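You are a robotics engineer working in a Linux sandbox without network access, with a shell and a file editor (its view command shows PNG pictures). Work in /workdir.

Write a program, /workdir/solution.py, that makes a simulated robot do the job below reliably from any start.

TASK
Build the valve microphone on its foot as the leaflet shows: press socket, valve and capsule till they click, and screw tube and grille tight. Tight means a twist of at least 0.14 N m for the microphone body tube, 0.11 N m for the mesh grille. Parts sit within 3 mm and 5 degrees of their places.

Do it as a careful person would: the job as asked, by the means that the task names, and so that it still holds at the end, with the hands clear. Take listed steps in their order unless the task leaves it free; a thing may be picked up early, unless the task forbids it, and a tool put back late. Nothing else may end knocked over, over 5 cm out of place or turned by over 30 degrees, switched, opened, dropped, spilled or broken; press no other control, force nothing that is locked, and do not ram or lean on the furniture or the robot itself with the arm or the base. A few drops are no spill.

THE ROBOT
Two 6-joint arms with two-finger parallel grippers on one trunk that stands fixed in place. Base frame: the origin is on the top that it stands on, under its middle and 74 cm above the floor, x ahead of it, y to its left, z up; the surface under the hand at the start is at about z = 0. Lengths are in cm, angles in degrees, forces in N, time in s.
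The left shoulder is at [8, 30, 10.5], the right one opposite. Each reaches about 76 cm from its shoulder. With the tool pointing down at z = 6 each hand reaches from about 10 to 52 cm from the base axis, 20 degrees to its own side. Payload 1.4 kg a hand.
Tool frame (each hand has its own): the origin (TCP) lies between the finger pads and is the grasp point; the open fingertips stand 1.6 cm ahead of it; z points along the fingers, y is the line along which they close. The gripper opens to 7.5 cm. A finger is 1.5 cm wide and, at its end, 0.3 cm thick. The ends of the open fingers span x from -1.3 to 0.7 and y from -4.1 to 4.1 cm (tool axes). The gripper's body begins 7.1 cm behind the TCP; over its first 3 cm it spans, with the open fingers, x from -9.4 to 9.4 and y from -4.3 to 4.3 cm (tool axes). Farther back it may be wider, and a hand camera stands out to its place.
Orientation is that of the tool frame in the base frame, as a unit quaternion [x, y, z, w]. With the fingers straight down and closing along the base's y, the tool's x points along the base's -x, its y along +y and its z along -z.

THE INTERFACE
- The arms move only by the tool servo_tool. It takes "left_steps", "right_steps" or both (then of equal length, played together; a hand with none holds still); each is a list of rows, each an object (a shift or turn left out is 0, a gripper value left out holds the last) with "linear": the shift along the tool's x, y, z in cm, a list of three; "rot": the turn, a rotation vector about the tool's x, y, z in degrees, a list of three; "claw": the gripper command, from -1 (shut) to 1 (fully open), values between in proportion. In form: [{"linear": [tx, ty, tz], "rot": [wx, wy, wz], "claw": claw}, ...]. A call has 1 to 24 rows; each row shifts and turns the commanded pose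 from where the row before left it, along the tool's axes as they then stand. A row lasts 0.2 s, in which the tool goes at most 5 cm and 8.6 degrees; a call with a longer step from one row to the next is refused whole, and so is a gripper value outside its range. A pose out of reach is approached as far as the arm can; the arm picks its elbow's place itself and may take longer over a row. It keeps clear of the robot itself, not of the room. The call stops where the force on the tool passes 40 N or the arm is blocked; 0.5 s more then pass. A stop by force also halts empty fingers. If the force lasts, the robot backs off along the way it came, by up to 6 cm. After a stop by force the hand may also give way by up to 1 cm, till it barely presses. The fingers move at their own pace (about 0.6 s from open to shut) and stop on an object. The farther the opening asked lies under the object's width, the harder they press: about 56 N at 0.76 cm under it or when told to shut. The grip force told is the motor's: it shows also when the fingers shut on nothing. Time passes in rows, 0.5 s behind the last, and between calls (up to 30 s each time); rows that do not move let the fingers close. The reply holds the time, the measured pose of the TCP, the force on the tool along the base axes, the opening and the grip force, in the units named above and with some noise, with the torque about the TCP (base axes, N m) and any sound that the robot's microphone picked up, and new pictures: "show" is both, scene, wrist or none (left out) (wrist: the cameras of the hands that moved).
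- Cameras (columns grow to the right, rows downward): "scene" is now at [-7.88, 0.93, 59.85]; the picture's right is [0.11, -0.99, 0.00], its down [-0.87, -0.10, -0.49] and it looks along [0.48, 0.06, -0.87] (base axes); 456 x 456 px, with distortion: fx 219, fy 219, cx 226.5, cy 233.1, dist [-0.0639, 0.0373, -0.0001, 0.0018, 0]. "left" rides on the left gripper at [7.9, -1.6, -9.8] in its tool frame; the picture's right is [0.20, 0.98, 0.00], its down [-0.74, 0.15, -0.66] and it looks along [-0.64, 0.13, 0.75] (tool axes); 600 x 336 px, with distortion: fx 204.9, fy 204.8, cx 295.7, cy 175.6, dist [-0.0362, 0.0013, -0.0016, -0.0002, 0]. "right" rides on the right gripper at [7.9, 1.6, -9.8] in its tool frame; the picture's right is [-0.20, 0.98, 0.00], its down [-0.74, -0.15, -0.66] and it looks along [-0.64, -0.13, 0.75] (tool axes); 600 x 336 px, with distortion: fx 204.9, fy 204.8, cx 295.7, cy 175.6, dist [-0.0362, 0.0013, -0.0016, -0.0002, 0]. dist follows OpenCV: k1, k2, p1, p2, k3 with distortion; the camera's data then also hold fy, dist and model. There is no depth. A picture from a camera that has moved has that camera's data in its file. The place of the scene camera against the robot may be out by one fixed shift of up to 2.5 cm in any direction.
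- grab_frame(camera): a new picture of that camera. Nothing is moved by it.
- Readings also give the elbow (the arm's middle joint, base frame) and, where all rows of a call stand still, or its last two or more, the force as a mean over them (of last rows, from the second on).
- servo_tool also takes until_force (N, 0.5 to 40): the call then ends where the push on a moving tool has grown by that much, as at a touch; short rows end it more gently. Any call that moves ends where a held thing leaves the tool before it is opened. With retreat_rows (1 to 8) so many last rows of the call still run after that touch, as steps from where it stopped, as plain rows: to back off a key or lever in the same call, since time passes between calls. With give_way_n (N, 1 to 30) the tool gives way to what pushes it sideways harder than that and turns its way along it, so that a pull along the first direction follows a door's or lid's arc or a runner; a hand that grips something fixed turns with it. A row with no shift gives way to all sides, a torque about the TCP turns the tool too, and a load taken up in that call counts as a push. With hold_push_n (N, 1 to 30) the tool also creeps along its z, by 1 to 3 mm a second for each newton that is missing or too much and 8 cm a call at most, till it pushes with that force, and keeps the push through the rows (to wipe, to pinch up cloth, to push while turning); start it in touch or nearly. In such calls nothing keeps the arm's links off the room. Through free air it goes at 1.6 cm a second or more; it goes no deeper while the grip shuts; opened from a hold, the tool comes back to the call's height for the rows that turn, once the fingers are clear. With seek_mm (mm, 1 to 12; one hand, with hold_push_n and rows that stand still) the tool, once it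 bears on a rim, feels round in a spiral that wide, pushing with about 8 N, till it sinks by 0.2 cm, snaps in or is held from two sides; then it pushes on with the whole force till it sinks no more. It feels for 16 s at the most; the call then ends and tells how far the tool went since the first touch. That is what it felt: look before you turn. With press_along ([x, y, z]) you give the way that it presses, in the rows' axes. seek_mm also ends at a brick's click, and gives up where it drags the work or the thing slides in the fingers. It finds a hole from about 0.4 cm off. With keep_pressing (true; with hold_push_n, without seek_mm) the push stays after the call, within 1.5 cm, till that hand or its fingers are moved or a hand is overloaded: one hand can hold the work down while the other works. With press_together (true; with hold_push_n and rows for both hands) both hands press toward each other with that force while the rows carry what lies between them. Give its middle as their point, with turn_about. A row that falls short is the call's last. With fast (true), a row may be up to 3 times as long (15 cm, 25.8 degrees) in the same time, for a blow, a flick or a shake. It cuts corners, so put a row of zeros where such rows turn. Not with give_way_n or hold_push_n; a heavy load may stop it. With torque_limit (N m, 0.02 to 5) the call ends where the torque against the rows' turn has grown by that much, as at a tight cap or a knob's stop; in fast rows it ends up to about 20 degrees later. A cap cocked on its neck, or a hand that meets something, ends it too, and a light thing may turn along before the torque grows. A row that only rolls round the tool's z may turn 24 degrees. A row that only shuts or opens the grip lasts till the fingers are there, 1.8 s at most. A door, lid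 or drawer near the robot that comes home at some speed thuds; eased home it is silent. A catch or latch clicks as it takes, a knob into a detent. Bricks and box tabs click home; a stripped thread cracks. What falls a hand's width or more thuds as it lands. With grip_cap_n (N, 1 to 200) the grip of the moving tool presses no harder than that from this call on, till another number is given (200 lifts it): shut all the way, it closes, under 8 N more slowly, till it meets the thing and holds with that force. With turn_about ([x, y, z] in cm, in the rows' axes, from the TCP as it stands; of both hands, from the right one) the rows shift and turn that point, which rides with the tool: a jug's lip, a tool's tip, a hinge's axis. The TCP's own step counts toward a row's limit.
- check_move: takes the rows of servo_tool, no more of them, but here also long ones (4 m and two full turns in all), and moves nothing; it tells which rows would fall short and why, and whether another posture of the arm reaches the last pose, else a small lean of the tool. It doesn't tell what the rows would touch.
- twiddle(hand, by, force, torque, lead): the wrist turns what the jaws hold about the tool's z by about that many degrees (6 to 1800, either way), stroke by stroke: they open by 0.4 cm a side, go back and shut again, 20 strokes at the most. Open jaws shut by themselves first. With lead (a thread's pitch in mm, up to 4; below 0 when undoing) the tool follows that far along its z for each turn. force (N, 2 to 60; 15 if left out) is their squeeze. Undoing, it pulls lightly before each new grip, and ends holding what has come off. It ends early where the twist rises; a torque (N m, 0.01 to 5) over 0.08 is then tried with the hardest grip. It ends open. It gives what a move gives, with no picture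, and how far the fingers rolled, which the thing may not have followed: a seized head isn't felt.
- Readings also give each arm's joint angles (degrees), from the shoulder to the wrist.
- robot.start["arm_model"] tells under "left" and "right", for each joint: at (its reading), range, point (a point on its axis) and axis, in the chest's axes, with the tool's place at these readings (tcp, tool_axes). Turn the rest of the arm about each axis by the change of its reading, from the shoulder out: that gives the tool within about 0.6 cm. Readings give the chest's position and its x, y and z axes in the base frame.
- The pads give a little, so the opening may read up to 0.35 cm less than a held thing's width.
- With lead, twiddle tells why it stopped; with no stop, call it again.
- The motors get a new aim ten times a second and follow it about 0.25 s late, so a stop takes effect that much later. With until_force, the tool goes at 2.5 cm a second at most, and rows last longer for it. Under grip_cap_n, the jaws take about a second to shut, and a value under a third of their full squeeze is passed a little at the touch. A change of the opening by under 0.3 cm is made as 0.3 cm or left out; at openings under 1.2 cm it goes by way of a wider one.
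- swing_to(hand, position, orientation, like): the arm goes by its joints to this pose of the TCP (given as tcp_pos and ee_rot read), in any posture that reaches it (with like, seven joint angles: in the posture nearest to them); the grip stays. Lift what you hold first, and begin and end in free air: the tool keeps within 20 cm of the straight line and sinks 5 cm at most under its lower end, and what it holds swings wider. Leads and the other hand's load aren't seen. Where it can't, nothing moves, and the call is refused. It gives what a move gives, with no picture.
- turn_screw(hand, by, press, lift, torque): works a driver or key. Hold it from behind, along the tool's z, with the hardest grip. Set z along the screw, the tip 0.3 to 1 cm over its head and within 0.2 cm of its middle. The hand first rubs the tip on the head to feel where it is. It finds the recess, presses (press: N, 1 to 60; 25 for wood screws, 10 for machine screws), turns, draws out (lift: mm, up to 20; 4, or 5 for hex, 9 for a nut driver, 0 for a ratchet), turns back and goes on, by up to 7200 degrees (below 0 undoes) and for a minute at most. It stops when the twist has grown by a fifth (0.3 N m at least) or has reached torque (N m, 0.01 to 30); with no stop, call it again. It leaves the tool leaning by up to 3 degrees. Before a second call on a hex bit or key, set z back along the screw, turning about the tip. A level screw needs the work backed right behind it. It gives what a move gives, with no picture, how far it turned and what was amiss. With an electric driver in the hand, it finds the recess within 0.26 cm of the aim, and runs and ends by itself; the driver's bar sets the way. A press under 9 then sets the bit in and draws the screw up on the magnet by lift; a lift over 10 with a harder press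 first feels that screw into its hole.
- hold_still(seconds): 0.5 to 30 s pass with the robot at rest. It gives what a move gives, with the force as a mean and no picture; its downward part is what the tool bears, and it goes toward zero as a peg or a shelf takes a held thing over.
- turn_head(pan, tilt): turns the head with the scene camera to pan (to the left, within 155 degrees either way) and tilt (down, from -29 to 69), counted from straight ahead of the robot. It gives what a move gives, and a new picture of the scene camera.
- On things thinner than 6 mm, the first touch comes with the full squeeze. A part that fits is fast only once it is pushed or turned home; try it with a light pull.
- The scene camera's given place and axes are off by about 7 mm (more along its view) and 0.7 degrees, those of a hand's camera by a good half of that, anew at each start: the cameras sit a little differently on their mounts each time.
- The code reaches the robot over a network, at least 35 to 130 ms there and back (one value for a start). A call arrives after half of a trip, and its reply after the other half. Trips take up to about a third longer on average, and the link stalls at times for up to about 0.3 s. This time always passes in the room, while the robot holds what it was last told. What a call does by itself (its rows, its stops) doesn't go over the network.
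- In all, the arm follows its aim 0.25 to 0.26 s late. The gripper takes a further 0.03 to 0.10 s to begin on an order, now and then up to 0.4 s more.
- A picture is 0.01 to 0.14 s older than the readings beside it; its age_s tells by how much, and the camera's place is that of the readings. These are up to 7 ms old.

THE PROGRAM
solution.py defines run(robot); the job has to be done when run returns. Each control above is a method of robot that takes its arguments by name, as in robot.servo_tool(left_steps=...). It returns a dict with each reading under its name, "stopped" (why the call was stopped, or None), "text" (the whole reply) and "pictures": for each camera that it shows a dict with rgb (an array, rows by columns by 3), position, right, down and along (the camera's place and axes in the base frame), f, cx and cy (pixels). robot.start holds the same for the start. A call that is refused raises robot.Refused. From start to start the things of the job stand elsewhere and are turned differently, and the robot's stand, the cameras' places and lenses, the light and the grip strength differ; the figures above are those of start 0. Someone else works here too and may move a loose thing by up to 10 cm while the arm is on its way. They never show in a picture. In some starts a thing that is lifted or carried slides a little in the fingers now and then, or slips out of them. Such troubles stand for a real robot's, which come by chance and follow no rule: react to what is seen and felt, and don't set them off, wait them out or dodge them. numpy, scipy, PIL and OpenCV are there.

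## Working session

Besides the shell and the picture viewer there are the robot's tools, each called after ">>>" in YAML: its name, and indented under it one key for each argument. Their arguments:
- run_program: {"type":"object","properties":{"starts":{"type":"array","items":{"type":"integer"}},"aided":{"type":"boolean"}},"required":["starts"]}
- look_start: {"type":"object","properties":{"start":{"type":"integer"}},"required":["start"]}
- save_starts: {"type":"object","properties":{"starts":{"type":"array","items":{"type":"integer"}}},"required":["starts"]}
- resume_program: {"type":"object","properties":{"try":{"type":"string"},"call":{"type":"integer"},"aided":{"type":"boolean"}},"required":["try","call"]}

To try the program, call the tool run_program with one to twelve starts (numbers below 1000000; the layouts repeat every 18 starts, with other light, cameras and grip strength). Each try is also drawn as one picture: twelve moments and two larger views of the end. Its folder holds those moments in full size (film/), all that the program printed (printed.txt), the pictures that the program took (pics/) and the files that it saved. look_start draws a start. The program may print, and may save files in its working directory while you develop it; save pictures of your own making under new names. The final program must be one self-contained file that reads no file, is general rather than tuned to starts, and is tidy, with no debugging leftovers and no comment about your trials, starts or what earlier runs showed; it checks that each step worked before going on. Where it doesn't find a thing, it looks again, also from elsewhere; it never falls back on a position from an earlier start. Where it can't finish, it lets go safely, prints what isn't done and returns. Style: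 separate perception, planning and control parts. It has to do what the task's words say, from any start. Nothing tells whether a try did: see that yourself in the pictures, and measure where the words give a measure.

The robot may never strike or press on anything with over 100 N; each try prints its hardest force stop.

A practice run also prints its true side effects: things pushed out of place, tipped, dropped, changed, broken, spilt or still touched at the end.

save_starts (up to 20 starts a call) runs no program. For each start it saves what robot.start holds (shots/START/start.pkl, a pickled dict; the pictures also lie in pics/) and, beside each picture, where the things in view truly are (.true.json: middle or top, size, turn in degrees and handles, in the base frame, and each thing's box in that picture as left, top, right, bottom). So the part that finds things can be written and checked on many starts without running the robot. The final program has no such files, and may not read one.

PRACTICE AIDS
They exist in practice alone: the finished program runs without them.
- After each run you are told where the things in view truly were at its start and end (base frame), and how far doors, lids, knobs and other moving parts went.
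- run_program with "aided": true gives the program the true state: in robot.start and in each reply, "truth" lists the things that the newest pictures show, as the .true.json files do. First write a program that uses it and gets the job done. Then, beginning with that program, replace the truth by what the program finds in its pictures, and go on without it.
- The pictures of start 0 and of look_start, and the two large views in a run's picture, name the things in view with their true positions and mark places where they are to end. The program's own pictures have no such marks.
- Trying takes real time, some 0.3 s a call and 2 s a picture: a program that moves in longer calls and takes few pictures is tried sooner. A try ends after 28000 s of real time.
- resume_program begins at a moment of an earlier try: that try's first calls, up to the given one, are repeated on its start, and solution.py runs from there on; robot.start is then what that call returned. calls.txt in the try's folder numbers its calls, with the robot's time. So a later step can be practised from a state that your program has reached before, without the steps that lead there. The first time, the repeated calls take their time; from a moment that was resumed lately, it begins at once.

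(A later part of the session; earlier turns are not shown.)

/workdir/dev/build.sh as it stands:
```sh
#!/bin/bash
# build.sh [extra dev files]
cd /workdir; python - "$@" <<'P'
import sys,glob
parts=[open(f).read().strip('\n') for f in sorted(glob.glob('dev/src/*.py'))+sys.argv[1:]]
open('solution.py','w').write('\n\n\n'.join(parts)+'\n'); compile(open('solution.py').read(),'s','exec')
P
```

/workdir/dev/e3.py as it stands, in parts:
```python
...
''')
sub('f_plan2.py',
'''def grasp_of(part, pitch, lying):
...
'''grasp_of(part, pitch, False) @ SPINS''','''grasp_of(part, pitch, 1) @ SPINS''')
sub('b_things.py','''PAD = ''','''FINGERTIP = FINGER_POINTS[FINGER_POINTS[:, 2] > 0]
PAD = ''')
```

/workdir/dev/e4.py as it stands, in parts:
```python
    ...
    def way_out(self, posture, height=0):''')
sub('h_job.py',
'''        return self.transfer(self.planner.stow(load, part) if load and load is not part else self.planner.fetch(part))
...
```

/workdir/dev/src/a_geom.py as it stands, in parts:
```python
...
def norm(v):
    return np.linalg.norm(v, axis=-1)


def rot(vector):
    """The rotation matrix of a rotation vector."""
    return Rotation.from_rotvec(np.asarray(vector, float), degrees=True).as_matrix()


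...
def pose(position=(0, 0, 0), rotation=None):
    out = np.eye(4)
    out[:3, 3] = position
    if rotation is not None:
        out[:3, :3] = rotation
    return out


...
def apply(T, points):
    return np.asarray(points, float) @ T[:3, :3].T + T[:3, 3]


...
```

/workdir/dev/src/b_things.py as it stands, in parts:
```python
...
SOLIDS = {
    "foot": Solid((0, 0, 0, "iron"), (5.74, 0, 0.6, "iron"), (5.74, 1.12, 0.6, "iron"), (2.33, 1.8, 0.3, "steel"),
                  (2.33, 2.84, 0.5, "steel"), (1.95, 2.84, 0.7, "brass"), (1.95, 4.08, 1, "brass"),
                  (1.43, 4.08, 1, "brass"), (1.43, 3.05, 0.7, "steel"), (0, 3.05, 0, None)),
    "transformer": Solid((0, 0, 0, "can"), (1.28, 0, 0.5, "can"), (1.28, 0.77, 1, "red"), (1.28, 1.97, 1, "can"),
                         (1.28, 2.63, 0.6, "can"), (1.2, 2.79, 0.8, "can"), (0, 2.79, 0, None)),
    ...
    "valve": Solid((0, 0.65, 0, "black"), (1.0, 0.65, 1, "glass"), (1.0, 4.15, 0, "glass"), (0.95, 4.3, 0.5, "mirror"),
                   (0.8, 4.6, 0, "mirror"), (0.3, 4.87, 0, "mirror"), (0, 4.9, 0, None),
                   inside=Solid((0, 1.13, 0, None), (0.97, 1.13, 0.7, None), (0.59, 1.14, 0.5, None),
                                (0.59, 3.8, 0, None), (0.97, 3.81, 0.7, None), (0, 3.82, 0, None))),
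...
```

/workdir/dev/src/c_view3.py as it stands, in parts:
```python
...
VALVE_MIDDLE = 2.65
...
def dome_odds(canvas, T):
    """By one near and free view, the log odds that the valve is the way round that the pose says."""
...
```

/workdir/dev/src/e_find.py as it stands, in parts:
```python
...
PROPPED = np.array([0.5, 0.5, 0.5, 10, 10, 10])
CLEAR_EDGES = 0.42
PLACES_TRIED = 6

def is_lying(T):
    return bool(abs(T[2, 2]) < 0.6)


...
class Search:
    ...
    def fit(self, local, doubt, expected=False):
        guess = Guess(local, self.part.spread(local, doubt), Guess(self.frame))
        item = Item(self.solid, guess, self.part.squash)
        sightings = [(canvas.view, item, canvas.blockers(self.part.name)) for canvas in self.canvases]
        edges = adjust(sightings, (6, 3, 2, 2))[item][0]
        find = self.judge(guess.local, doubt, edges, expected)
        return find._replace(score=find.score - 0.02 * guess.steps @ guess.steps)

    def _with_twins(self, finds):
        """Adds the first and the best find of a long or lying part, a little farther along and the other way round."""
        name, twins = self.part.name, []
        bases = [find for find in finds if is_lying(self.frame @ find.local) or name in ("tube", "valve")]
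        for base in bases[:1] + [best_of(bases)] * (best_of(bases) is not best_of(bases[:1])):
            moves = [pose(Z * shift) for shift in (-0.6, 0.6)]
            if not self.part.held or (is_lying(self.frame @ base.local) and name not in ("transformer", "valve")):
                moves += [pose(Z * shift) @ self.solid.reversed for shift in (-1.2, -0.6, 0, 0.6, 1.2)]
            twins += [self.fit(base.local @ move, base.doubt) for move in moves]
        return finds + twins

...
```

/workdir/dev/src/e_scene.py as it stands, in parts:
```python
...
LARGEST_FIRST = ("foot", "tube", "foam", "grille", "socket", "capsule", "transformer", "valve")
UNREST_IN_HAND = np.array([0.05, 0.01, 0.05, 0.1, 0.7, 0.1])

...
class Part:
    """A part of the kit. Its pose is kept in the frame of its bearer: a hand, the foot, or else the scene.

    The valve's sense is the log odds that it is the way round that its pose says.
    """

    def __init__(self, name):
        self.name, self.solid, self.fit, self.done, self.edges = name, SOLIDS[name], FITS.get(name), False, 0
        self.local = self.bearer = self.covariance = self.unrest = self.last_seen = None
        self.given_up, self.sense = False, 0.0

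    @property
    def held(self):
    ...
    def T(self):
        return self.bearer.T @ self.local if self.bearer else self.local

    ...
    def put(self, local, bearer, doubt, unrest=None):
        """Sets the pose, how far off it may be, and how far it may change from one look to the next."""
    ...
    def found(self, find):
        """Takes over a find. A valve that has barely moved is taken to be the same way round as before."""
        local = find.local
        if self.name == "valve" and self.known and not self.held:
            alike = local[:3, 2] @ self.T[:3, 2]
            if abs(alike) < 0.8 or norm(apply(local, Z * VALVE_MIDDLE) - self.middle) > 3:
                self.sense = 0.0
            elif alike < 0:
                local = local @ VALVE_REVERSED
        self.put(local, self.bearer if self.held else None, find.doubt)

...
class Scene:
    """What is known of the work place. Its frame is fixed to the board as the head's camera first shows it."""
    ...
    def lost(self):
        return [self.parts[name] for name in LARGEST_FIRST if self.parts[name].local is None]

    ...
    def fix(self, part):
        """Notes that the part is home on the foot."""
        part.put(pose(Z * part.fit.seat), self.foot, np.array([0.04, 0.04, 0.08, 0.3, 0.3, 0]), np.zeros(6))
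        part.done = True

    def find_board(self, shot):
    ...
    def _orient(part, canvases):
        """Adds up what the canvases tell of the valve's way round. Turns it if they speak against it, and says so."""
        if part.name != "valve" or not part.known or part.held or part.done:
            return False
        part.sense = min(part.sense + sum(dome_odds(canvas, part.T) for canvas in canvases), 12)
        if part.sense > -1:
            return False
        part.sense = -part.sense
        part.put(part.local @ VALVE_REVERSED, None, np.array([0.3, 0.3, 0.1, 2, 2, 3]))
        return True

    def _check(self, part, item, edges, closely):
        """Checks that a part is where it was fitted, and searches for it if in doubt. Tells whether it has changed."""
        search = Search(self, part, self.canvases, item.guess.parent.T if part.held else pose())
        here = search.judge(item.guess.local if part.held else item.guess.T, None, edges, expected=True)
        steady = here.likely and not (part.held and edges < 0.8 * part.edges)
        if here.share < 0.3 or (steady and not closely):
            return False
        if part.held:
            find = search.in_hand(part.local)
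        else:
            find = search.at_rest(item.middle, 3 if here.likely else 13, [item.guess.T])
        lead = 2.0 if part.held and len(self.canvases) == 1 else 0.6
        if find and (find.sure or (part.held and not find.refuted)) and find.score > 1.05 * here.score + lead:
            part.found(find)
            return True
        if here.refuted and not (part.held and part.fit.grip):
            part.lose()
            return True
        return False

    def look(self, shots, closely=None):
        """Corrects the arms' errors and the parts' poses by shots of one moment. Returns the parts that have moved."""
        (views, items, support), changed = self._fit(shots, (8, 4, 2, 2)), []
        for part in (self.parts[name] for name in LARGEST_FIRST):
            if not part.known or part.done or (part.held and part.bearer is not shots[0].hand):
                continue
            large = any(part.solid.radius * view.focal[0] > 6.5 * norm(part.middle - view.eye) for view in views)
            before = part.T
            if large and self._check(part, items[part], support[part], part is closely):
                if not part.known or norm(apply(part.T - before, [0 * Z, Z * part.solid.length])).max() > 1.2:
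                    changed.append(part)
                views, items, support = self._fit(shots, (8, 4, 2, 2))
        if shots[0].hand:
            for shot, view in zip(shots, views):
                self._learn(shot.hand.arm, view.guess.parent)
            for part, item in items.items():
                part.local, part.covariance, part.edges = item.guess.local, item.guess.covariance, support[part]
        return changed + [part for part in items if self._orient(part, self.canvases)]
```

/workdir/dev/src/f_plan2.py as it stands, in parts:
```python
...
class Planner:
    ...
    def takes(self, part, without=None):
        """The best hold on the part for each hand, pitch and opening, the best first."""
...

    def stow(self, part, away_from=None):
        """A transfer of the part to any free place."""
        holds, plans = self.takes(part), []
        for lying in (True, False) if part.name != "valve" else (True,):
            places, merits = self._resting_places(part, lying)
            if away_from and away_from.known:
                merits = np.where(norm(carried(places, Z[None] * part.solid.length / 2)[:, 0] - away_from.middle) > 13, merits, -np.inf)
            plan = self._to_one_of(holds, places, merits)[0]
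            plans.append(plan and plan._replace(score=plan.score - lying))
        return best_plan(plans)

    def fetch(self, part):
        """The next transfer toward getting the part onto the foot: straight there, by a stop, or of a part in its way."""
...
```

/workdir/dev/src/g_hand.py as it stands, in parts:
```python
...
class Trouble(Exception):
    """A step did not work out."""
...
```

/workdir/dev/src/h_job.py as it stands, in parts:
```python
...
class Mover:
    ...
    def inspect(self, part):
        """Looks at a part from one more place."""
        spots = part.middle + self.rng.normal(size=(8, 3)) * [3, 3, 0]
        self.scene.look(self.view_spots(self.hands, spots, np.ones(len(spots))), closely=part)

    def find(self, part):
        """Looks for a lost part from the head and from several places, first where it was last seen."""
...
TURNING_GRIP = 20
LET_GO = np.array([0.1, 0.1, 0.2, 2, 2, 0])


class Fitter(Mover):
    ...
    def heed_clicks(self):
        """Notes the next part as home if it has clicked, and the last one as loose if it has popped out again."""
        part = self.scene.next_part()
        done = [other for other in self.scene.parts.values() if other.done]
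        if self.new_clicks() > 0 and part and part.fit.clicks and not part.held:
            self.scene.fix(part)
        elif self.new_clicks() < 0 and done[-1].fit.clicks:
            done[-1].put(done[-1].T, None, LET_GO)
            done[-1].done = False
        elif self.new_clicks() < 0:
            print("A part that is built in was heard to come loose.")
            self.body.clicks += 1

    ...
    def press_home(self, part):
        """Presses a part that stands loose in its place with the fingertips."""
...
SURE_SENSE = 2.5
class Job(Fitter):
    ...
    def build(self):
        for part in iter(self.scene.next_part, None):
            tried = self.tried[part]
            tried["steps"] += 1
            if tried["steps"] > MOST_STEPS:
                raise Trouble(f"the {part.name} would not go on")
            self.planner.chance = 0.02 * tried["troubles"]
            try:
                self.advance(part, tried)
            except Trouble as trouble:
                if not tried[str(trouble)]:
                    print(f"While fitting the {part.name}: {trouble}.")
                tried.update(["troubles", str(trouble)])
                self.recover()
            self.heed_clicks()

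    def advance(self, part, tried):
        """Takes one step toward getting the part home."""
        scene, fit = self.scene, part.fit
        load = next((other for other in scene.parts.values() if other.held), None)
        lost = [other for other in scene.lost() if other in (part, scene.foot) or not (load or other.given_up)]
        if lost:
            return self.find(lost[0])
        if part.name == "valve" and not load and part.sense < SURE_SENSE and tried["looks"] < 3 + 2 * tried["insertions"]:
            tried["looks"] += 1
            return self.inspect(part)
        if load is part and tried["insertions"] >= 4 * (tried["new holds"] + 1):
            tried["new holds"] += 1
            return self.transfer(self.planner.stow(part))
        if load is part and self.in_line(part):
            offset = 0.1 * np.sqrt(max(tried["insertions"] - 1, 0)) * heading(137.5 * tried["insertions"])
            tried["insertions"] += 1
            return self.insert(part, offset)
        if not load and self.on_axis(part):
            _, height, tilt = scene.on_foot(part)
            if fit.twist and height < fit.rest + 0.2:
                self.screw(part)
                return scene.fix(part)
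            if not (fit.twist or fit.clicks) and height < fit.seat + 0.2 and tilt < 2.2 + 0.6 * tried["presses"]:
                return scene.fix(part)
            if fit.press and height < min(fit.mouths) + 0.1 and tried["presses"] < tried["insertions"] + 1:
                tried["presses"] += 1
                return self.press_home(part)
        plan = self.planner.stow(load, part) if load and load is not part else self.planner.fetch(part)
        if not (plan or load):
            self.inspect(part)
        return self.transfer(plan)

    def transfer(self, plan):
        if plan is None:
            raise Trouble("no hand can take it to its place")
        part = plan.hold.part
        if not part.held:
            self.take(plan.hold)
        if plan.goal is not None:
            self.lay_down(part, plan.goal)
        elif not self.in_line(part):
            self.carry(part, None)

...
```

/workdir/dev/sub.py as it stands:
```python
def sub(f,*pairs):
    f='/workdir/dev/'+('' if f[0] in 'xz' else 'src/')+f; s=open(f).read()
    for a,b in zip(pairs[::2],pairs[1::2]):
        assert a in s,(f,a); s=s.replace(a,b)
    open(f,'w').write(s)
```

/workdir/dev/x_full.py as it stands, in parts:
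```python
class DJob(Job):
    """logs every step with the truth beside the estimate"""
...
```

```bash
cd /workdir/dev/src && sed -n 1,75p b_solid.py; grep -n "VALVE_MIDDLE\|VALVE_REVERSED\|\.reversed" *.py ../x_full.py; cat ../sub.py
```

```text
# ======================================================================================================
# Shapes
# ======================================================================================================


class Solid:
    """A turned part. Its outline runs from the axis at the bottom, round the outside, to the axis at the top.

    A row holds a corner's radius and height, how plainly that corner shows as an edge, and the paint from there on.
    """

    def __init__(self, *outline, inside=None):
        self.inside = inside
        self.corners = np.array([row[:2] for row in outline], float)
        self.plain = np.array([row[2] for row in outline], float)
        self.paints = [row[3] for row in outline[:-1]]
        self.colours = sorted(set(self.paints) - {None})
        self.runs = np.diff(self.corners, axis=0)
        self.normals = unit(self.runs[:, ::-1] * [1, -1])
        self.sides = np.vstack([self.normals[:1], self.normals, self.normals[-1:]])
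        self.radius, self.length = self.corners.max(0)
        self.reversed = pose(Z * self.length, rot(180 * X))
        self.bulk = []
        for (r0, low), (r1, high) in zip(self.corners, self.corners[1:]):
            if high > low and self.bulk and 0 <= self.bulk[-1][0] - max(r0, r1) < 0.3:
                self.bulk[-1][2] = high
            elif high > low:
                self.bulk.append([max(r0, r1), low, high])

    @staticmethod
    def _spun(flat, angles):
        return np.column_stack([flat[:, 0] * np.cos(angles), flat[:, 0] * np.sin(angles), flat[:, 1]])

    def _counts(self, spacing):
        return np.ceil(2 * np.pi * self.corners[:, 0] / spacing).astype(int)

    def _along_outline(self, spacing):
        counts = np.ceil(norm(self.runs) / spacing).astype(int)
        index = np.repeat(np.arange(len(counts)), counts)
        share = np.concatenate([(np.arange(n) + 0.5) / n for n in counts])
        return index, self.corners[index] + share[:, None] * self.runs[index], (norm(self.runs) / counts)[index]

    def edges(self, eye, spacing):
        """Points, tangents and weights of the creases and outlines seen from the eye, in own axes."""
        index = np.repeat(np.arange(len(self.corners)), self._counts(spacing))
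        angles = np.concatenate([np.arange(n) * 2 * np.pi / max(n, 1) for n in self._counts(spacing)])
        creases = self._spun(self.corners[index], angles)
        facing = [(self._spun(self.sides[index + k], angles) * (eye - creases)).sum(1) for k in (0, 1)]
        plain = np.where(facing[0] * facing[1] < 0, 1.0, self.plain[index])
        index, angles, creases, plain = (a[plain > 0] for a in (index, angles, creases, plain))
        crease_normals = self._spun(unit(self.sides[index] + self.sides[index + 1]), angles)
        crease_tangents = np.column_stack([-np.sin(angles), np.cos(angles), 0 * angles])
        run, flat, lengths = self._along_outline(spacing)
        normal = self.normals[run]
        with np.errstate(divide="ignore", invalid="ignore"):
            cosine = ((flat - [0, eye[2]]) * normal).sum(1) / (normal[:, 0] * norm(eye[:2]))
        grazed = np.tile(np.flatnonzero((np.abs(cosine) < 1) & (normal[:, 0] > 0)), 2)
        turn = np.arctan2(eye[1], eye[0]) + np.arccos(cosine[grazed]) * np.repeat([1, -1], len(grazed) // 2)
        limbs, limb_normals = self._spun(flat[grazed], turn), self._spun(normal[grazed], turn)
        points, normals = np.vstack([creases, limbs]), np.vstack([crease_normals, limb_normals])
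        tangents = np.vstack([crease_tangents, unit(np.cross(limb_normals, limbs - eye))])
        weights = np.r_[plain, lengths[grazed] / spacing]
        seen = ~self.hides(points + 0.02 * normals, eye)
        found = points[seen], tangents[seen], weights[seen]
        if self.inside:
            return tuple(np.concatenate(pair) for pair in zip(found, self.inside.edges(eye, 1.5 * spacing)))
        return found

    def cast(self, origins, directions):
        """How far along each ray the surface is first met, and on which run of the outline."""
        across, up = self.normals.T
        p, d = origins[..., None], directions[..., None]
        level = (self.corners[:-1] * self.normals).sum(1) - up * p[..., 2, :]
        a = across ** 2 * (d[..., 0, :] ** 2 + d[..., 1, :] ** 2) - (up * d[..., 2, :]) ** 2
        b = across ** 2 * (p[..., 0, :] * d[..., 0, :] + p[..., 1, :] * d[..., 1, :]) + up * d[..., 2, :] * level
b_solid.py:22:        self.reversed = pose(Z * self.length, rot(180 * X))
c_view3.py:5:VALVE_MIDDLE = 2.65
c_view3.py:6:VALVE_REVERSED = pose(2 * VALVE_MIDDLE * Z, rot(180 * X))
c_view3.py:16:    axis, middle = T[:3, 2], apply(T, Z * VALVE_MIDDLE)
e_find.py:78:                moves += [pose(Z * shift) @ self.solid.reversed for shift in (-1.2, -0.6, 0, 0.6, 1.2)]
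e_find.py:125:        return chosen + [T @ self.solid.reversed for T in chosen]
e_scene.py:85:            if abs(alike) < 0.8 or norm(apply(local, Z * VALVE_MIDDLE) - self.middle) > 3:
e_scene.py:88:                local = local @ VALVE_REVERSED
e_scene.py:285:        part.put(part.local @ VALVE_REVERSED, None, np.array([0.3, 0.3, 0.1, 2, 2, 3]))
def sub(f,*pairs):
    f='/workdir/dev/'+('' if f[0] in 'xz' else 'src/')+f; s=open(f).read()
    for a,b in zip(pairs[::2],pairs[1::2]):
        assert a in s,(f,a); s=s.replace(a,b)
    open(f,'w').write(s)
```

```bash
cd /workdir/dev && cp -r src old/src_035 && python - <<'E'
from sub import sub
sub('b_solid.py',
'''    A row holds a corner's radius and height, how plainly that corner shows as an edge, and the paint from there on.
    """

    def __init__(self, *outline, inside=None):''','''    A row holds a corner's radius and height, how plainly that corner shows as an edge, and the paint from there on.
    The pivot is the height about which it looks most alike when turned end for end.
    """

    def __init__(self, *outline, inside=None, pivot=None):''',
'''        self.reversed = pose(Z * self.length, rot(180 * X))
''','''        self.pivot = Z * (pivot or self.length / 2)
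        self.reversed = pose(2 * self.pivot, rot(180 * X))
''')
sub('b_things.py','''(0, 4.9, 0, None),
''','''(0, 4.9, 0, None), pivot=2.65,
''')
sub('c_view3.py','''VALVE_MIDDLE = 2.65
VALVE_REVERSED = pose(2 * VALVE_MIDDLE * Z, rot(180 * X))

''','','apply(T, Z * VALVE_MIDDLE)','apply(T, SOLIDS["valve"].pivot)')
sub('e_find.py','''CLEAR_EDGES = 0.42
''','''ENDS_ALIKE = ("transformer", "valve")
CLEAR_EDGES = 0.42
''','name not in ("transformer", "valve")):','name not in ENDS_ALIKE):')
sub('e_scene.py',
'''    The valve's sense is the log odds that it is the way round that its pose says.
''','''    If its ends look alike, its sense is the log odds that it is the way round that its pose says.
''',
'''        self.given_up, self.sense = False, 0.0
''','''        self.given_up, self.sense, self.missed = False, 0.0, 0
''',
'''        """Takes over a find. A valve that has barely moved is taken to be the same way round as before."""
        local = find.local
        if self.name == "valve" and self.known and not self.held:
            alike = local[:3, 2] @ self.T[:3, 2]
            if abs(alike) < 0.8 or norm(apply(local, Z * VALVE_MIDDLE) - self.middle) > 3:
                self.sense = 0.0
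            elif alike < 0:
                local = local @ VALVE_REVERSED
''','''        """Takes over a find. If the ends look alike, the way round is kept, or else taken not to be upside down."""
        local = find.local
        if self.name in ENDS_ALIKE and not self.held:
            alike = local[:3, 2] @ self.T[:3, 2] if self.known else 0
            if abs(alike) < 0.8 or norm(apply(local, self.solid.pivot) - self.middle) > 3:
                self.sense, alike = 0.0, local[2, 2] + 0.6
            if alike < 0:
                local = local @ self.solid.reversed
''',
'''        """Adds up what the canvases tell of the valve's way round. Turns it if they speak against it, and says so."""
        if part.name != "valve" or not part.known or part.held or part.done:
            return False
        part.sense = min(part.sense + sum(dome_odds(canvas, part.T) for canvas in canvases), 12)
        if part.sense > -1:
            return False
        part.sense = -part.sense
        part.put(part.local @ VALVE_REVERSED, None, np.array([0.3, 0.3, 0.1, 2, 2, 3]))
        return True
''','''        """Adds up what the canvases tell of a part's way round. Reverses its pose if that is wrong, and says so."""
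        if not part.known or part.held or part.done or not (part.name == "valve" or is_lying(part.T)):
            return False
        if part.name == "valve":
            part.sense = min(part.sense + sum(dome_odds(canvas, part.T) for canvas in canvases), 12)
        if part.sense > -1:
            return False
        part.sense = -part.sense
        part.put(part.local @ part.solid.reversed, None, np.array([0.3, 0.3, 0.1, 2, 2, 3]))
        return True
''',
'''        steady = here.likely and not (part.held and edges < 0.8 * part.edges)
        if here.share < 0.3 or (steady and not closely):
            return False
''','''        steady = here.likely and not (part.held and edges < 0.8 * part.edges)
        if here.share >= 0.3:
            part.missed = (part.missed + 1) * here.refuted
        if here.share < 0.3 or part.done or (steady and not closely):
            return False
''',
'''            if not part.known or part.done or (part.held and part.bearer is not shots[0].hand):
                continue
''','''            built_in = part.done and self.parts["tube"].done
            if not part.known or built_in or (part.held and part.bearer is not shots[0].hand):
                continue
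''',
'''        part.done = True
''','''        part.done, part.missed = True, 0

    def unfix(self, part):
        part.put(part.T, None, LET_GO)
        part.done = False

    def toppled(self):
        """Whether several looks in a row have missed a part that should stand built on the foot."""
        return not self.parts["tube"].done and any(part.done and part.missed > 3 for part in self.parts.values())
''',
'''UNREST_IN_HAND =''','''LET_GO = np.array([0.1, 0.1, 0.2, 2, 2, 0])
UNREST_IN_HAND =''')
sub('f_plan2.py',
'''    def stow(self, part, away_from=None):
        """A transfer of the part to any free place."""
        holds, plans = self.takes(part), []
        for lying in (True, False) if part.name != "valve" else (True,):
''','''    def stow(self, part, away_from=None, on_its_side=False):
        """A transfer of the part to any free place."""
        holds, plans = self.takes(part), []
        for lying in (True,) if on_its_side or part.name == "valve" else (True, False):
''')
sub('h_job.py',
'''LET_GO = np.array([0.1, 0.1, 0.2, 2, 2, 0])
''','',
'''            done[-1].put(done[-1].T, None, LET_GO)
            done[-1].done = False
''','''            self.scene.unfix(done[-1])
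''',
'''                raise Trouble(f"the {part.name} would not go on")
''','''                raise Trouble(f"the {part.name} would not go on")
            if self.scene.toppled():
                for built in [other for other in self.scene.parts.values() if other.done]:
                    self.scene.unfix(built)
                raise Trouble("what was built no longer stands on the foot")
''',
'''            return self.find(lost[0])
''','''            return self.find(lost[0])
        if load and load is not part:
            return self.transfer(self.planner.stow(load, part))
        if part.sense < -1:
            return self.transfer(self.planner.stow(part, on_its_side=True))
''',
'''            if not (fit.twist or fit.clicks) and height < fit.seat + 0.2 and tilt < 2.2 + 0.6 * tried["presses"]:
                return scene.fix(part)
''','''            if part.edges < 0.3 and tried["checks"] < 2 * (tried["insertions"] + 1):
                tried["checks"] += 1
                return self.inspect(part)
            if not (fit.twist or fit.clicks) and height < fit.seat + 0.2 and tilt < 2.2 + 0.6 * tried["presses"]:
                return scene.fix(part)
''',
'''                return self.press_home(part)
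        plan = self.planner.stow(load, part) if load and load is not part else self.planner.fetch(part)
''','''                return self.press_home(part)
            if part.name == "socket" and height < fit.seat + 0.2:
                return self.free_transformer(part)
        plan = self.planner.fetch(part)
''',
'''    def transfer(self, plan):
''','''    def free_transformer(self, socket):
        """A socket that sinks to its seat with no click has met the wrong end of the transformer, which must be turned."""
        self.transfer(self.planner.stow(socket))
        transformer = self.scene.parts["transformer"]
        self.scene.unfix(transformer)
        transformer.sense = -SURE_SENSE

    def transfer(self, plan):
''')
E
grep -n "val.*sense\|< insert valve\|let_go valve" ../runs/034_start7[345]/steps.txt | cut -c1-170 | tail -12; cat ../runs/035_start101/steps.txt | grep -n "press_home\|insert socket\|TROUBLE" | cut -c1-150 | head -20
```

```text
../runs/034_start75/steps.txt:79: 139  277.9   look 26 l foo .82/.48|val* .50/.40 val err [0.05 0.1  0.08] tilt 90/93 sense 12.0 0s
../runs/034_start75/steps.txt:80: 143  282.4 > let_go valve
../runs/034_start75/steps.txt:81: 146  286.5   look 27 l foo .83/.55|cap .78/.50|val .75/.39 val err [ 0.01 -0.06 -0.01] tilt 90/90 sense 12.0 0s
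../runs/034_start75/steps.txt:86: 151  301.6   look 28 l foo .81/.55|cap .69/.70|val .69/.37 val err [ 0.03 -0.05 -0.01] tilt 90/90 sense 12.0 1s
../runs/034_start75/steps.txt:87: 152  303.0   look 29 l foo .82/.55|cap .68/.70|val .71/.37 val err [ 0.04 -0.04 -0.01] tilt 90/90 sense 12.0 0s
../runs/034_start75/steps.txt:88: 155  306.7   look 30 l foo .80/.53|cap .60/.69|val .69/.40 val err [ 0.04 -0.04 -0.01] tilt 90/90 sense 12.0 0s
../runs/034_start75/steps.txt:89: 157  309.0   look 31 l foo .80/.52|cap .53/.70|val .67/.43 val err [ 0.04 -0.05 -0.  ] tilt 90/90 sense 12.0 0s
../runs/034_start75/steps.txt:91: 160  313.9   look 32 l foo .81/.55|cap .66/.66|val* .50/.47 val err [ 0.08 -0.11 -0.1 ] tilt 92/90 sense 12.0 1s
../runs/034_start75/steps.txt:99: 166  337.5   look 33 lr foo .70/.49|tub .93/.60|foa .79/.74|gri .95/.65|cap .78/.63|val* .50/.45 val err [ 0.07  0.06 -0.09] tilt 2/4 se
../runs/034_start75/steps.txt:100: 171  343.7   look 34 lr foo .73/.49|tub .93/.61|gri .79/.67|cap .71/.67|val* .50/.45 val err [ 0.01  0.03 -0.08] tilt 1/1 sense 12.0 1s
../runs/034_start75/steps.txt:102: 174  347.5   look 35 lr foo .78/.49|tub .90/.63|gri .74/.64|cap .75/.68|val* .50/.44 val err [-0.    0.03 -0.12] tilt 2/2 sense 12.0 1s
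../runs/034_start75/steps.txt:108: 182  359.1 > let_go valve
23:  46  132.8 TROUBLE transformer dropped
63: 103  240.7 TROUBLE socket dropped
70: 112  265.9 TROUBLE socket the socket is not where it was
82: 134  302.2 > insert socket
104: 165  349.5 > press_home socket
112: 192  390.4 < press_home  err [-0.02  0.01  0.03] tilt 0/0 on foot [0.14 5.28 1.06] cpu 2
113: 192  390.4 > press_home socket
121: 217  424.4 < press_home  err [-0.02  0.01  0.01] tilt 0/0 on foot [0.12 5.25 1.23] cpu 2
131: 232  452.9 > insert socket
156: 310  567.1 > press_home socket
164: 341  614.4 < press_home  err [ 0.01  0.02 -0.  ] tilt 0/0 on foot [0.1  5.26 0.79] cpu 2
174: 365  652.5 > insert socket
195: 394  697.0 > press_home socket
203: 431  749.0 < press_home  err [-0.01 -0.01 -0.01] tilt 0/0 on foot [0.07 5.25 0.94] cpu 3
213: 456  789.8 > insert socket
234: 482  830.5 > press_home socket
242: 517  882.8 < press_home  err [ 0.05 -0.06  0.1 ] tilt 0/0 on foot [0.12 5.38 0.32] cpu 3
272: 560  951.1 > insert socket
293: 587  991.7 > press_home socket
301: 620 1036.8 < press_home  err [-0.05  0.03  0.04] tilt 0/0 on foot [0.12 5.32 1.04] cpu 2
```

```bash
cd /workdir && cat > dev/x_flip.py <<'E'
# practice only: puts the transformer in upside down
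_survey=DJob.survey
def _s(s):
    _survey(s); s.scene.parts['transformer'].sense=-SURE_SENSE
DJob.survey=_s
E
dev/build.sh dev/zdev.py dev/x_full.py dev/x_flip.py
```

```text
(no output)
```

>>> run_program:
  starts: [112,113,124,110]
  aided: true

```text
start 112: the program ran to its end; ended at 80 s after 28 calls; force stops 0; side effects: none; picture: runs/036_start112/film.png
truly, at the start (base frame, cm): microphone foot middle [30.2, 3.7, 3.2], turned -98.0 degrees; output transformer middle [25.7, 18.5, 2.5], turned -6.0 degrees; foam pop shield middle [11.9, -15.5, 3.6], turned 115.0 degrees; valve socket middle [21.1, 24.6, 2.0], turned -65.0 degrees; glass valve middle [27.7, -6.7, 2.1], turned -85.0 degrees; microphone body tube middle [33.1, 19.8, 3.5], turned 26.0 degrees; microphone capsule middle [11.0, 16.8, 1.1], turned 62.0 degrees; mesh grille middle [18.9, -25.3, 3.5], turned 121.0 degrees; microphone leaflet middle [49.8, 7.8, 13.3], turned -90.0 degrees; microphone kit board middle [25.3, 5.2, 0.8], turned -90.0 degrees; stickers stock case middle [68.5, -20.0, 4.0], turned 0.0 degrees; yellow kids t-shirt middle [26.2, 52.7, 2.7], its own corners (two of the hem, then the upper outer ends) [[19.3, 54.2, 0.1], [32.8, 63.7, 0.7], [33.8, 50.0, 0.2], [26.0, 51.4, 0.1]], the middle of its top edge [32.4, 49.9, 0.6], 20% lying open
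truly, at the end (base frame, cm): microphone foot middle [30.2, 3.7, 3.2], turned -98.0 degrees; output transformer middle [25.7, 18.5, 2.5], turned -6.0 degrees; foam pop shield middle [11.9, -15.5, 3.6], turned 115.0 degrees; valve socket middle [21.1, 24.6, 2.0], turned -65.0 degrees; glass valve middle [27.7, -6.7, 2.1], turned -85.0 degrees; microphone body tube middle [33.1, 19.8, 3.5], turned 26.0 degrees; microphone capsule middle [11.0, 16.8, 1.1], turned 62.0 degrees; mesh grille middle [18.9, -25.3, 3.5], turned 121.0 degrees; yellow kids t-shirt middle [26.2, 52.7, 2.7], its own corners (two of the hem, then the upper outer ends) [[19.3, 54.2, 0.1], [32.8, 63.7, 0.7], [33.8, 50.0, 0.2], [26.0, 51.4, 0.1]], the middle of its top edge [32.4, 49.9, 0.6], 20% lying open; microphone leaflet middle [49.8, 7.8, 13.3], turned -90.0 degrees; microphone kit board middle [25.3, 5.2, 0.8], turned -90.0 degrees
While fitting the transformer: no hand can take it to its place.
STOPPED the transformer would not go on
done [] calls 29 time 80.5 cpu 100

start 113: the program ran to its end; ended at 94 s after 29 calls; force stops 0; side effects: none; picture: runs/036_start113/film.png
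truly, at the start (base frame, cm): microphone foot middle [31.6, 10.2, 3.2], turned -14.0 degrees; output transformer middle [38.0, 28.3, 2.5], turned -95.0 degrees; foam pop shield middle [17.1, 17.3, 3.5], turned -40.0 degrees; valve socket middle [31.9, 29.4, 2.0], turned 47.0 degrees; glass valve middle [41.5, -2.0, 2.2], turned 64.0 degrees; microphone body tube middle [36.3, -5.1, 6.3], turned -90.0 degrees; microphone capsule middle [16.7, -2.9, 1.4], turned 70.0 degrees; mesh grille middle [37.7, -21.5, 3.5], turned 162.0 degrees; microphone leaflet middle [53.9, 7.9, 13.3], turned -90.0 degrees; microphone kit board middle [30.8, 7.9, 0.8], turned -90.0 degrees; yellow kids t-shirt middle [31.2, 52.7, 2.7], its own corners (two of the hem, then the upper outer ends) [[24.3, 54.2, 0.1], [37.8, 63.7, 0.7], [38.8, 50.0, 0.2], [31.0, 51.4, 0.1]], the middle of its top edge [37.4, 49.9, 0.6], 20% lying open; stickers stock case middle [73.5, -20.0, 4.0], turned 0.0 degrees
truly, at the end (base frame, cm): microphone foot middle [31.6, 10.2, 3.2], turned -14.0 degrees; output transformer middle [38.0, 28.3, 2.5], turned -95.0 degrees; foam pop shield middle [17.1, 17.3, 3.5], turned -40.0 degrees; valve socket middle [31.9, 29.4, 2.0], turned 47.0 degrees; glass valve middle [41.5, -2.0, 2.2], turned 64.0 degrees; microphone body tube middle [36.3, -5.1, 6.3], turned -90.0 degrees; microphone capsule middle [16.7, -2.9, 1.4], turned 70.0 degrees; mesh grille middle [37.7, -21.5, 3.5], turned 162.0 degrees; yellow kids t-shirt middle [31.2, 52.7, 2.7], its own corners (two of the hem, then the upper outer ends) [[24.3, 54.2, 0.1], [37.8, 63.7, 0.7], [38.8, 50.0, 0.2], [31.0, 51.4, 0.1]], the middle of its top edge [37.4, 49.9, 0.6], 20% lying open; microphone kit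 board middle [30.8, 7.9, 0.8], turned -90.0 degrees
While fitting the transformer: no hand can take it to its place.
STOPPED the transformer would not go on
done [] calls 30 time 93.5 cpu 87

start 124: the program ran to its end; ended at 77 s after 27 calls; force stops 0; side effects: none; picture: runs/036_start124/film.png
truly, at the start (base frame, cm): microphone foot middle [27.9, 1.4, 3.2], turned -73.0 degrees; output transformer middle [30.5, 19.0, 2.5], turned -166.0 degrees; foam pop shield middle [16.3, -19.7, 3.9], turned 1.0 degrees; valve socket middle [21.5, 24.3, 2.0], turned 93.0 degrees; glass valve middle [25.4, 16.0, 2.2], turned 27.0 degrees; microphone body tube middle [26.7, -12.9, 3.5], turned 86.0 degrees; microphone capsule middle [10.9, 5.5, 1.1], turned 86.0 degrees; mesh grille middle [28.6, -29.0, 3.5], turned -155.0 degrees; yellow kids t-shirt middle [26.2, 47.7, 2.7], its own corners (two of the hem, then the upper outer ends) [[19.3, 49.2, 0.1], [32.8, 58.7, 0.7], [33.8, 45.0, 0.2], [26.0, 46.4, 0.1]], the middle of its top edge [32.4, 44.9, 0.6], 20% lying open; microphone leaflet middle [49.5, 3.0, 13.3], turned -91.0 degrees; stickers stock case middle [68.5, -25.0, 4.0], turned 0.0 degrees; microphone kit board middle [25.8, 2.9, 0.8], turned -90.0 degrees
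truly, at the end (base frame, cm): microphone foot middle [27.9, 1.4, 3.2], turned -73.0 degrees; output transformer middle [30.5, 19.0, 2.5], turned -166.0 degrees; foam pop shield middle [16.3, -19.7, 3.9], turned 1.0 degrees; valve socket middle [21.5, 24.3, 2.0], turned 93.0 degrees; glass valve middle [25.4, 16.0, 2.2], turned 27.0 degrees; microphone body tube middle [26.7, -12.9, 3.5], turned 86.0 degrees; microphone capsule middle [10.9, 5.5, 1.1], turned 86.0 degrees; mesh grille middle [28.6, -29.0, 3.5], turned -155.0 degrees; yellow kids t-shirt middle [26.2, 47.7, 2.7], its own corners (two of the hem, then the upper outer ends) [[19.3, 49.2, 0.1], [32.8, 58.7, 0.7], [33.8, 45.0, 0.2], [26.0, 46.4, 0.1]], the middle of its top edge [32.4, 44.9, 0.6], 20% lying open
While fitting the transformer: no hand can take it to its place.
STOPPED the transformer would not go on
done [] calls 28 time 77.3 cpu 113

start 110: the program ran to its end; ended at 74 s after 25 calls; force stops 0; side effects: none; picture: runs/036_start110/film.png
truly, at the start (base frame, cm): microphone foot middle [25.7, 13.8, 3.2], turned 171.0 degrees; output transformer middle [33.3, 25.9, 2.5], turned -27.0 degrees; foam pop shield middle [12.4, -9.2, 3.3], turned 70.0 degrees; valve socket middle [38.0, 3.5, 2.0], turned -179.0 degrees; glass valve middle [27.0, 31.8, 2.2], turned 90.0 degrees; microphone body tube middle [36.4, 12.7, 3.5], turned 152.0 degrees; microphone capsule middle [20.1, -5.0, 2.2], turned 87.0 degrees; mesh grille middle [27.4, -19.0, 3.5], turned -163.0 degrees; microphone leaflet middle [54.4, 15.6, 13.3], turned -89.0 degrees; microphone kit board middle [29.0, 11.9, 0.8], turned -94.0 degrees; yellow kids t-shirt middle [31.2, 57.7, 2.7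], its own corners (two of the hem, then the upper outer ends) [[24.3, 59.2, 0.1], [37.8, 68.7, 0.7], [38.8, 55.0, 0.2], [31.0, 56.4, 0.1]], the middle of its top edge [37.4, 54.9, 0.6], 20% lying open; stickers stock case middle [73.5, -15.0, 4.0], turned 0.0 degrees
truly, at the end (base frame, cm): microphone foot middle [25.7, 13.8, 3.2], turned 171.0 degrees; output transformer middle [33.3, 25.9, 2.5], turned -27.0 degrees; foam pop shield middle [12.4, -9.2, 3.3], turned 70.0 degrees; valve socket middle [38.0, 3.5, 2.0], turned -179.0 degrees; glass valve middle [27.0, 31.8, 2.2], turned 90.0 degrees; microphone body tube middle [36.4, 12.7, 3.5], turned 152.0 degrees; microphone capsule middle [20.1, -5.0, 2.2], turned 87.0 degrees; mesh grille middle [27.4, -19.0, 3.5], turned -163.0 degrees; yellow kids t-shirt middle [31.2, 57.7, 2.7], its own corners (two of the hem, then the upper outer ends) [[24.3, 59.2, 0.1], [37.8, 68.7, 0.7], [38.8, 55.0, 0.2], [31.0, 56.4, 0.1]], the middle of its top edge [37.4, 54.9, 0.6], 20% lying open; microphone kit board middle [29.0, 11.9, 0.8], turned -94.0 degrees; microphone leaflet middle [54.4, 15.6, 13.3], turned -89.0 degrees
While fitting the transformer: no hand can take it to its place.
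STOPPED the transformer would not go on
done [] calls 26 time 74.4 cpu 94
```

```bash
cd /workdir && cat > dev/x_flip.py <<'E'
# practice only: puts the transformer in upside down
_fix=Scene.fix; FLIP=[]
def _f(s,p):
    if FLIP: return _fix(s,p)
    FLIP.append(1); p.sense=-SURE_SENSE
Scene.fix=_f
E
dev/build.sh dev/zdev.py dev/x_full.py dev/x_flip.py
```

```text
(no output)
```

>>> run_program:
  starts: [112,113,124,110]
  aided: true

```text
start 112: the program ran to its end; ended at 2280 s after 1365 calls; force stops 0; side effects: none; picture: runs/037_start112/film.png
truly, at the start (base frame, cm): microphone foot middle [30.2, 3.7, 3.2], turned -98.0 degrees; output transformer middle [25.7, 18.5, 2.5], turned -6.0 degrees; foam pop shield middle [11.9, -15.5, 3.6], turned 115.0 degrees; valve socket middle [21.1, 24.6, 2.0], turned -65.0 degrees; glass valve middle [27.7, -6.7, 2.1], turned -85.0 degrees; microphone body tube middle [33.1, 19.8, 3.5], turned 26.0 degrees; microphone capsule middle [11.0, 16.8, 1.1], turned 62.0 degrees; mesh grille middle [18.9, -25.3, 3.5], turned 121.0 degrees; microphone leaflet middle [49.8, 7.8, 13.3], turned -90.0 degrees; microphone kit board middle [25.3, 5.2, 0.8], turned -90.0 degrees; stickers stock case middle [68.5, -20.0, 4.0], turned 0.0 degrees; yellow kids t-shirt middle [26.2, 52.7, 2.7], its own corners (two of the hem, then the upper outer ends) [[19.3, 54.2, 0.1], [32.8, 63.7, 0.7], [33.8, 50.0, 0.2], [26.0, 51.4, 0.1]], the middle of its top edge [32.4, 49.9, 0.6], 20% lying open
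truly, at the end (base frame, cm): microphone foot middle [30.3, 3.7, 3.2], turned -99.0 degrees; foam pop shield middle [30.4, 3.7, 17.6], turned -118.0 degrees; microphone body tube middle [30.3, 3.7, 9.5], turned -44.0 degrees; mesh grille middle [30.3, 3.7, 16.2], turned -140.0 degrees; yellow kids t-shirt middle [26.2, 52.7, 2.7], its own corners (two of the hem, then the upper outer ends) [[19.3, 54.2, 0.1], [32.8, 63.7, 0.7], [33.8, 50.0, 0.2], [26.0, 51.4, 0.1]], the middle of its top edge [32.4, 49.9, 0.6], 20% lying open; microphone leaflet middle [49.8, 7.8, 13.3], turned -90.0 degrees; microphone kit board middle [25.3, 5.2, 0.8], turned -90.0 degrees
While fitting the transformer: the transformer is not where it was.
While fitting the capsule: the capsule has not gone in.
done ['foam'] calls 1366 time 2279.7 cpu 184

start 113: the program ran to its end; ended at 685 s after 195 calls; force stops 0; side effects: none; picture: runs/037_start113/film.png
truly, at the start (base frame, cm): microphone foot middle [31.6, 10.2, 3.2], turned -14.0 degrees; output transformer middle [38.0, 28.3, 2.5], turned -95.0 degrees; foam pop shield middle [17.1, 17.3, 3.5], turned -40.0 degrees; valve socket middle [31.9, 29.4, 2.0], turned 47.0 degrees; glass valve middle [41.5, -2.0, 2.2], turned 64.0 degrees; microphone body tube middle [36.3, -5.1, 6.3], turned -90.0 degrees; microphone capsule middle [16.7, -2.9, 1.4], turned 70.0 degrees; mesh grille middle [37.7, -21.5, 3.5], turned 162.0 degrees; microphone leaflet middle [53.9, 7.9, 13.3], turned -90.0 degrees; microphone kit board middle [30.8, 7.9, 0.8], turned -90.0 degrees; yellow kids t-shirt middle [31.2, 52.7, 2.7], its own corners (two of the hem, then the upper outer ends) [[24.3, 54.2, 0.1], [37.8,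 63.7, 0.7], [38.8, 50.0, 0.2], [31.0, 51.4, 0.1]], the middle of its top edge [37.4, 49.9, 0.6], 20% lying open; stickers stock case middle [73.5, -20.0, 4.0], turned 0.0 degrees
truly, at the end (base frame, cm): microphone foot middle [31.6, 10.2, 3.2], turned -14.0 degrees; output transformer middle [26.8, -2.0, 2.4], turned -130.0 degrees; foam pop shield middle [17.1, 17.3, 3.5], turned -40.0 degrees; valve socket middle [31.9, 29.4, 2.0], turned 47.0 degrees; glass valve middle [41.6, -1.8, 2.1], turned 64.0 degrees; microphone body tube middle [36.3, -5.1, 6.3], turned -90.0 degrees; microphone capsule middle [16.7, -2.8, 1.4], turned 70.0 degrees; mesh grille middle [37.7, -21.5, 3.5], turned 162.0 degrees; yellow kids t-shirt middle [31.2, 52.7, 2.7], its own corners (two of the hem, then the upper outer ends) [[24.3, 54.2, 0.1], [37.8, 63.7, 0.7], [38.8, 50.0, 0.2], [31.0, 51.4, 0.1]], the middle of its top edge [37.4, 49.9, 0.6], 20% lying open; microphone kit board middle [30.8, 7.9, 0.8], turned -90.0 degrees
While fitting the transformer: the transformer is not where it was.
While fitting the transformer: no hand can take it to its place.
STOPPED the transformer would not go on
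done [] calls 196 time 685.4 cpu 163

start 124: the program ran to its end; ended at 826 s after 293 calls; force stops 0; side effects: none; picture: runs/037_start124/film.png
truly, at the start (base frame, cm): microphone foot middle [27.9, 1.4, 3.2], turned -73.0 degrees; output transformer middle [30.5, 19.0, 2.5], turned -166.0 degrees; foam pop shield middle [16.3, -19.7, 3.9], turned 1.0 degrees; valve socket middle [21.5, 24.3, 2.0], turned 93.0 degrees; glass valve middle [25.4, 16.0, 2.2], turned 27.0 degrees; microphone body tube middle [26.7, -12.9, 3.5], turned 86.0 degrees; microphone capsule middle [10.9, 5.5, 1.1], turned 86.0 degrees; mesh grille middle [28.6, -29.0, 3.5], turned -155.0 degrees; yellow kids t-shirt middle [26.2, 47.7, 2.7], its own corners (two of the hem, then the upper outer ends) [[19.3, 49.2, 0.1], [32.8, 58.7, 0.7], [33.8, 45.0, 0.2], [26.0, 46.4, 0.1]], the middle of its top edge [32.4, 44.9, 0.6], 20% lying open; microphone leaflet middle [49.5, 3.0, 13.3], turned -91.0 degrees; stickers stock case middle [68.5, -25.0, 4.0], turned 0.0 degrees; microphone kit board middle [25.8, 2.9, 0.8], turned -90.0 degrees
truly, at the end (base frame, cm): microphone foot middle [27.9, 1.4, 3.2], turned -73.0 degrees; output transformer middle [20.2, -9.1, 2.4], turned -10.0 degrees; foam pop shield middle [19.7, -23.0, 3.9], turned -60.0 degrees; valve socket middle [21.5, 24.3, 2.0], turned 93.0 degrees; glass valve middle [25.3, 16.1, 2.1], turned 118.0 degrees; microphone body tube middle [31.7, -15.0, 3.5], turned -170.0 degrees; microphone capsule middle [10.9, 5.5, 1.1], turned 86.0 degrees; mesh grille middle [28.6, -29.0, 3.5], turned -155.0 degrees; yellow kids t-shirt middle [26.2, 47.7, 2.7], its own corners (two of the hem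, then the upper outer ends) [[19.3, 49.2, 0.1], [32.8, 58.7, 0.7], [33.8, 45.0, 0.2], [26.0, 46.4, 0.1]], the middle of its top edge [32.4, 44.9, 0.6], 20% lying open
While fitting the transformer: the transformer is not where it was.
While fitting the transformer: no hand can take it to its place.
STOPPED the transformer would not go on
done [] calls 294 time 826.1 cpu 155

start 110: the program ran to its end; ended at 674 s after 194 calls; force stops 0; side effects: none; picture: runs/037_start110/film.png
truly, at the start (base frame, cm): microphone foot middle [25.7, 13.8, 3.2], turned 171.0 degrees; output transformer middle [33.3, 25.9, 2.5], turned -27.0 degrees; foam pop shield middle [12.4, -9.2, 3.3], turned 70.0 degrees; valve socket middle [38.0, 3.5, 2.0], turned -179.0 degrees; glass valve middle [27.0, 31.8, 2.2], turned 90.0 degrees; microphone body tube middle [36.4, 12.7, 3.5], turned 152.0 degrees; microphone capsule middle [20.1, -5.0, 2.2], turned 87.0 degrees; mesh grille middle [27.4, -19.0, 3.5], turned -163.0 degrees; microphone leaflet middle [54.4, 15.6, 13.3], turned -89.0 degrees; microphone kit board middle [29.0, 11.9, 0.8], turned -94.0 degrees; yellow kids t-shirt middle [31.2, 57.7, 2.7], its own corners (two of the hem, then the upper outer ends) [[24.3, 59.2, 0.1], [37.8, 68.7, 0.7], [38.8, 55.0, 0.2], [31.0, 56.4, 0.1]], the middle of its top edge [37.4, 54.9, 0.6], 20% lying open; stickers stock case middle [73.5, -15.0, 4.0], turned 0.0 degrees
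truly, at the end (base frame, cm): microphone foot middle [25.7, 13.8, 3.2], turned 171.0 degrees; output transformer middle [28.2, 2.0, 2.4], turned -70.0 degrees; foam pop shield middle [12.4, -9.2, 3.3], turned 70.0 degrees; valve socket middle [38.0, 3.5, 2.0], turned -179.0 degrees; glass valve middle [27.0, 32.0, 2.1], turned 98.0 degrees; microphone body tube middle [36.8, 12.1, 3.5], turned -54.0 degrees; microphone capsule middle [20.1, -5.0, 2.2], turned 87.0 degrees; mesh grille middle [27.4, -19.0, 3.5], turned -163.0 degrees; yellow kids t-shirt middle [31.2, 57.7, 2.7], its own corners (two of the hem, then the upper outer ends) [[24.3, 59.2, 0.1], [37.8, 68.7, 0.7], [38.8, 55.0, 0.2], [31.0, 56.4, 0.1]], the middle of its top edge [37.4, 54.9, 0.6], 20% lying open; microphone kit board middle [29.0, 11.9, 0.8], turned -94.0 degrees; microphone leaflet middle [54.4, 15.6, 13.3], turned -89.0 degrees
While fitting the transformer: the transformer is not where it was.
While fitting the transformer: no hand can take it to its place.
STOPPED the transformer would not go on
done [] calls 195 time 673.6 cpu 167
```

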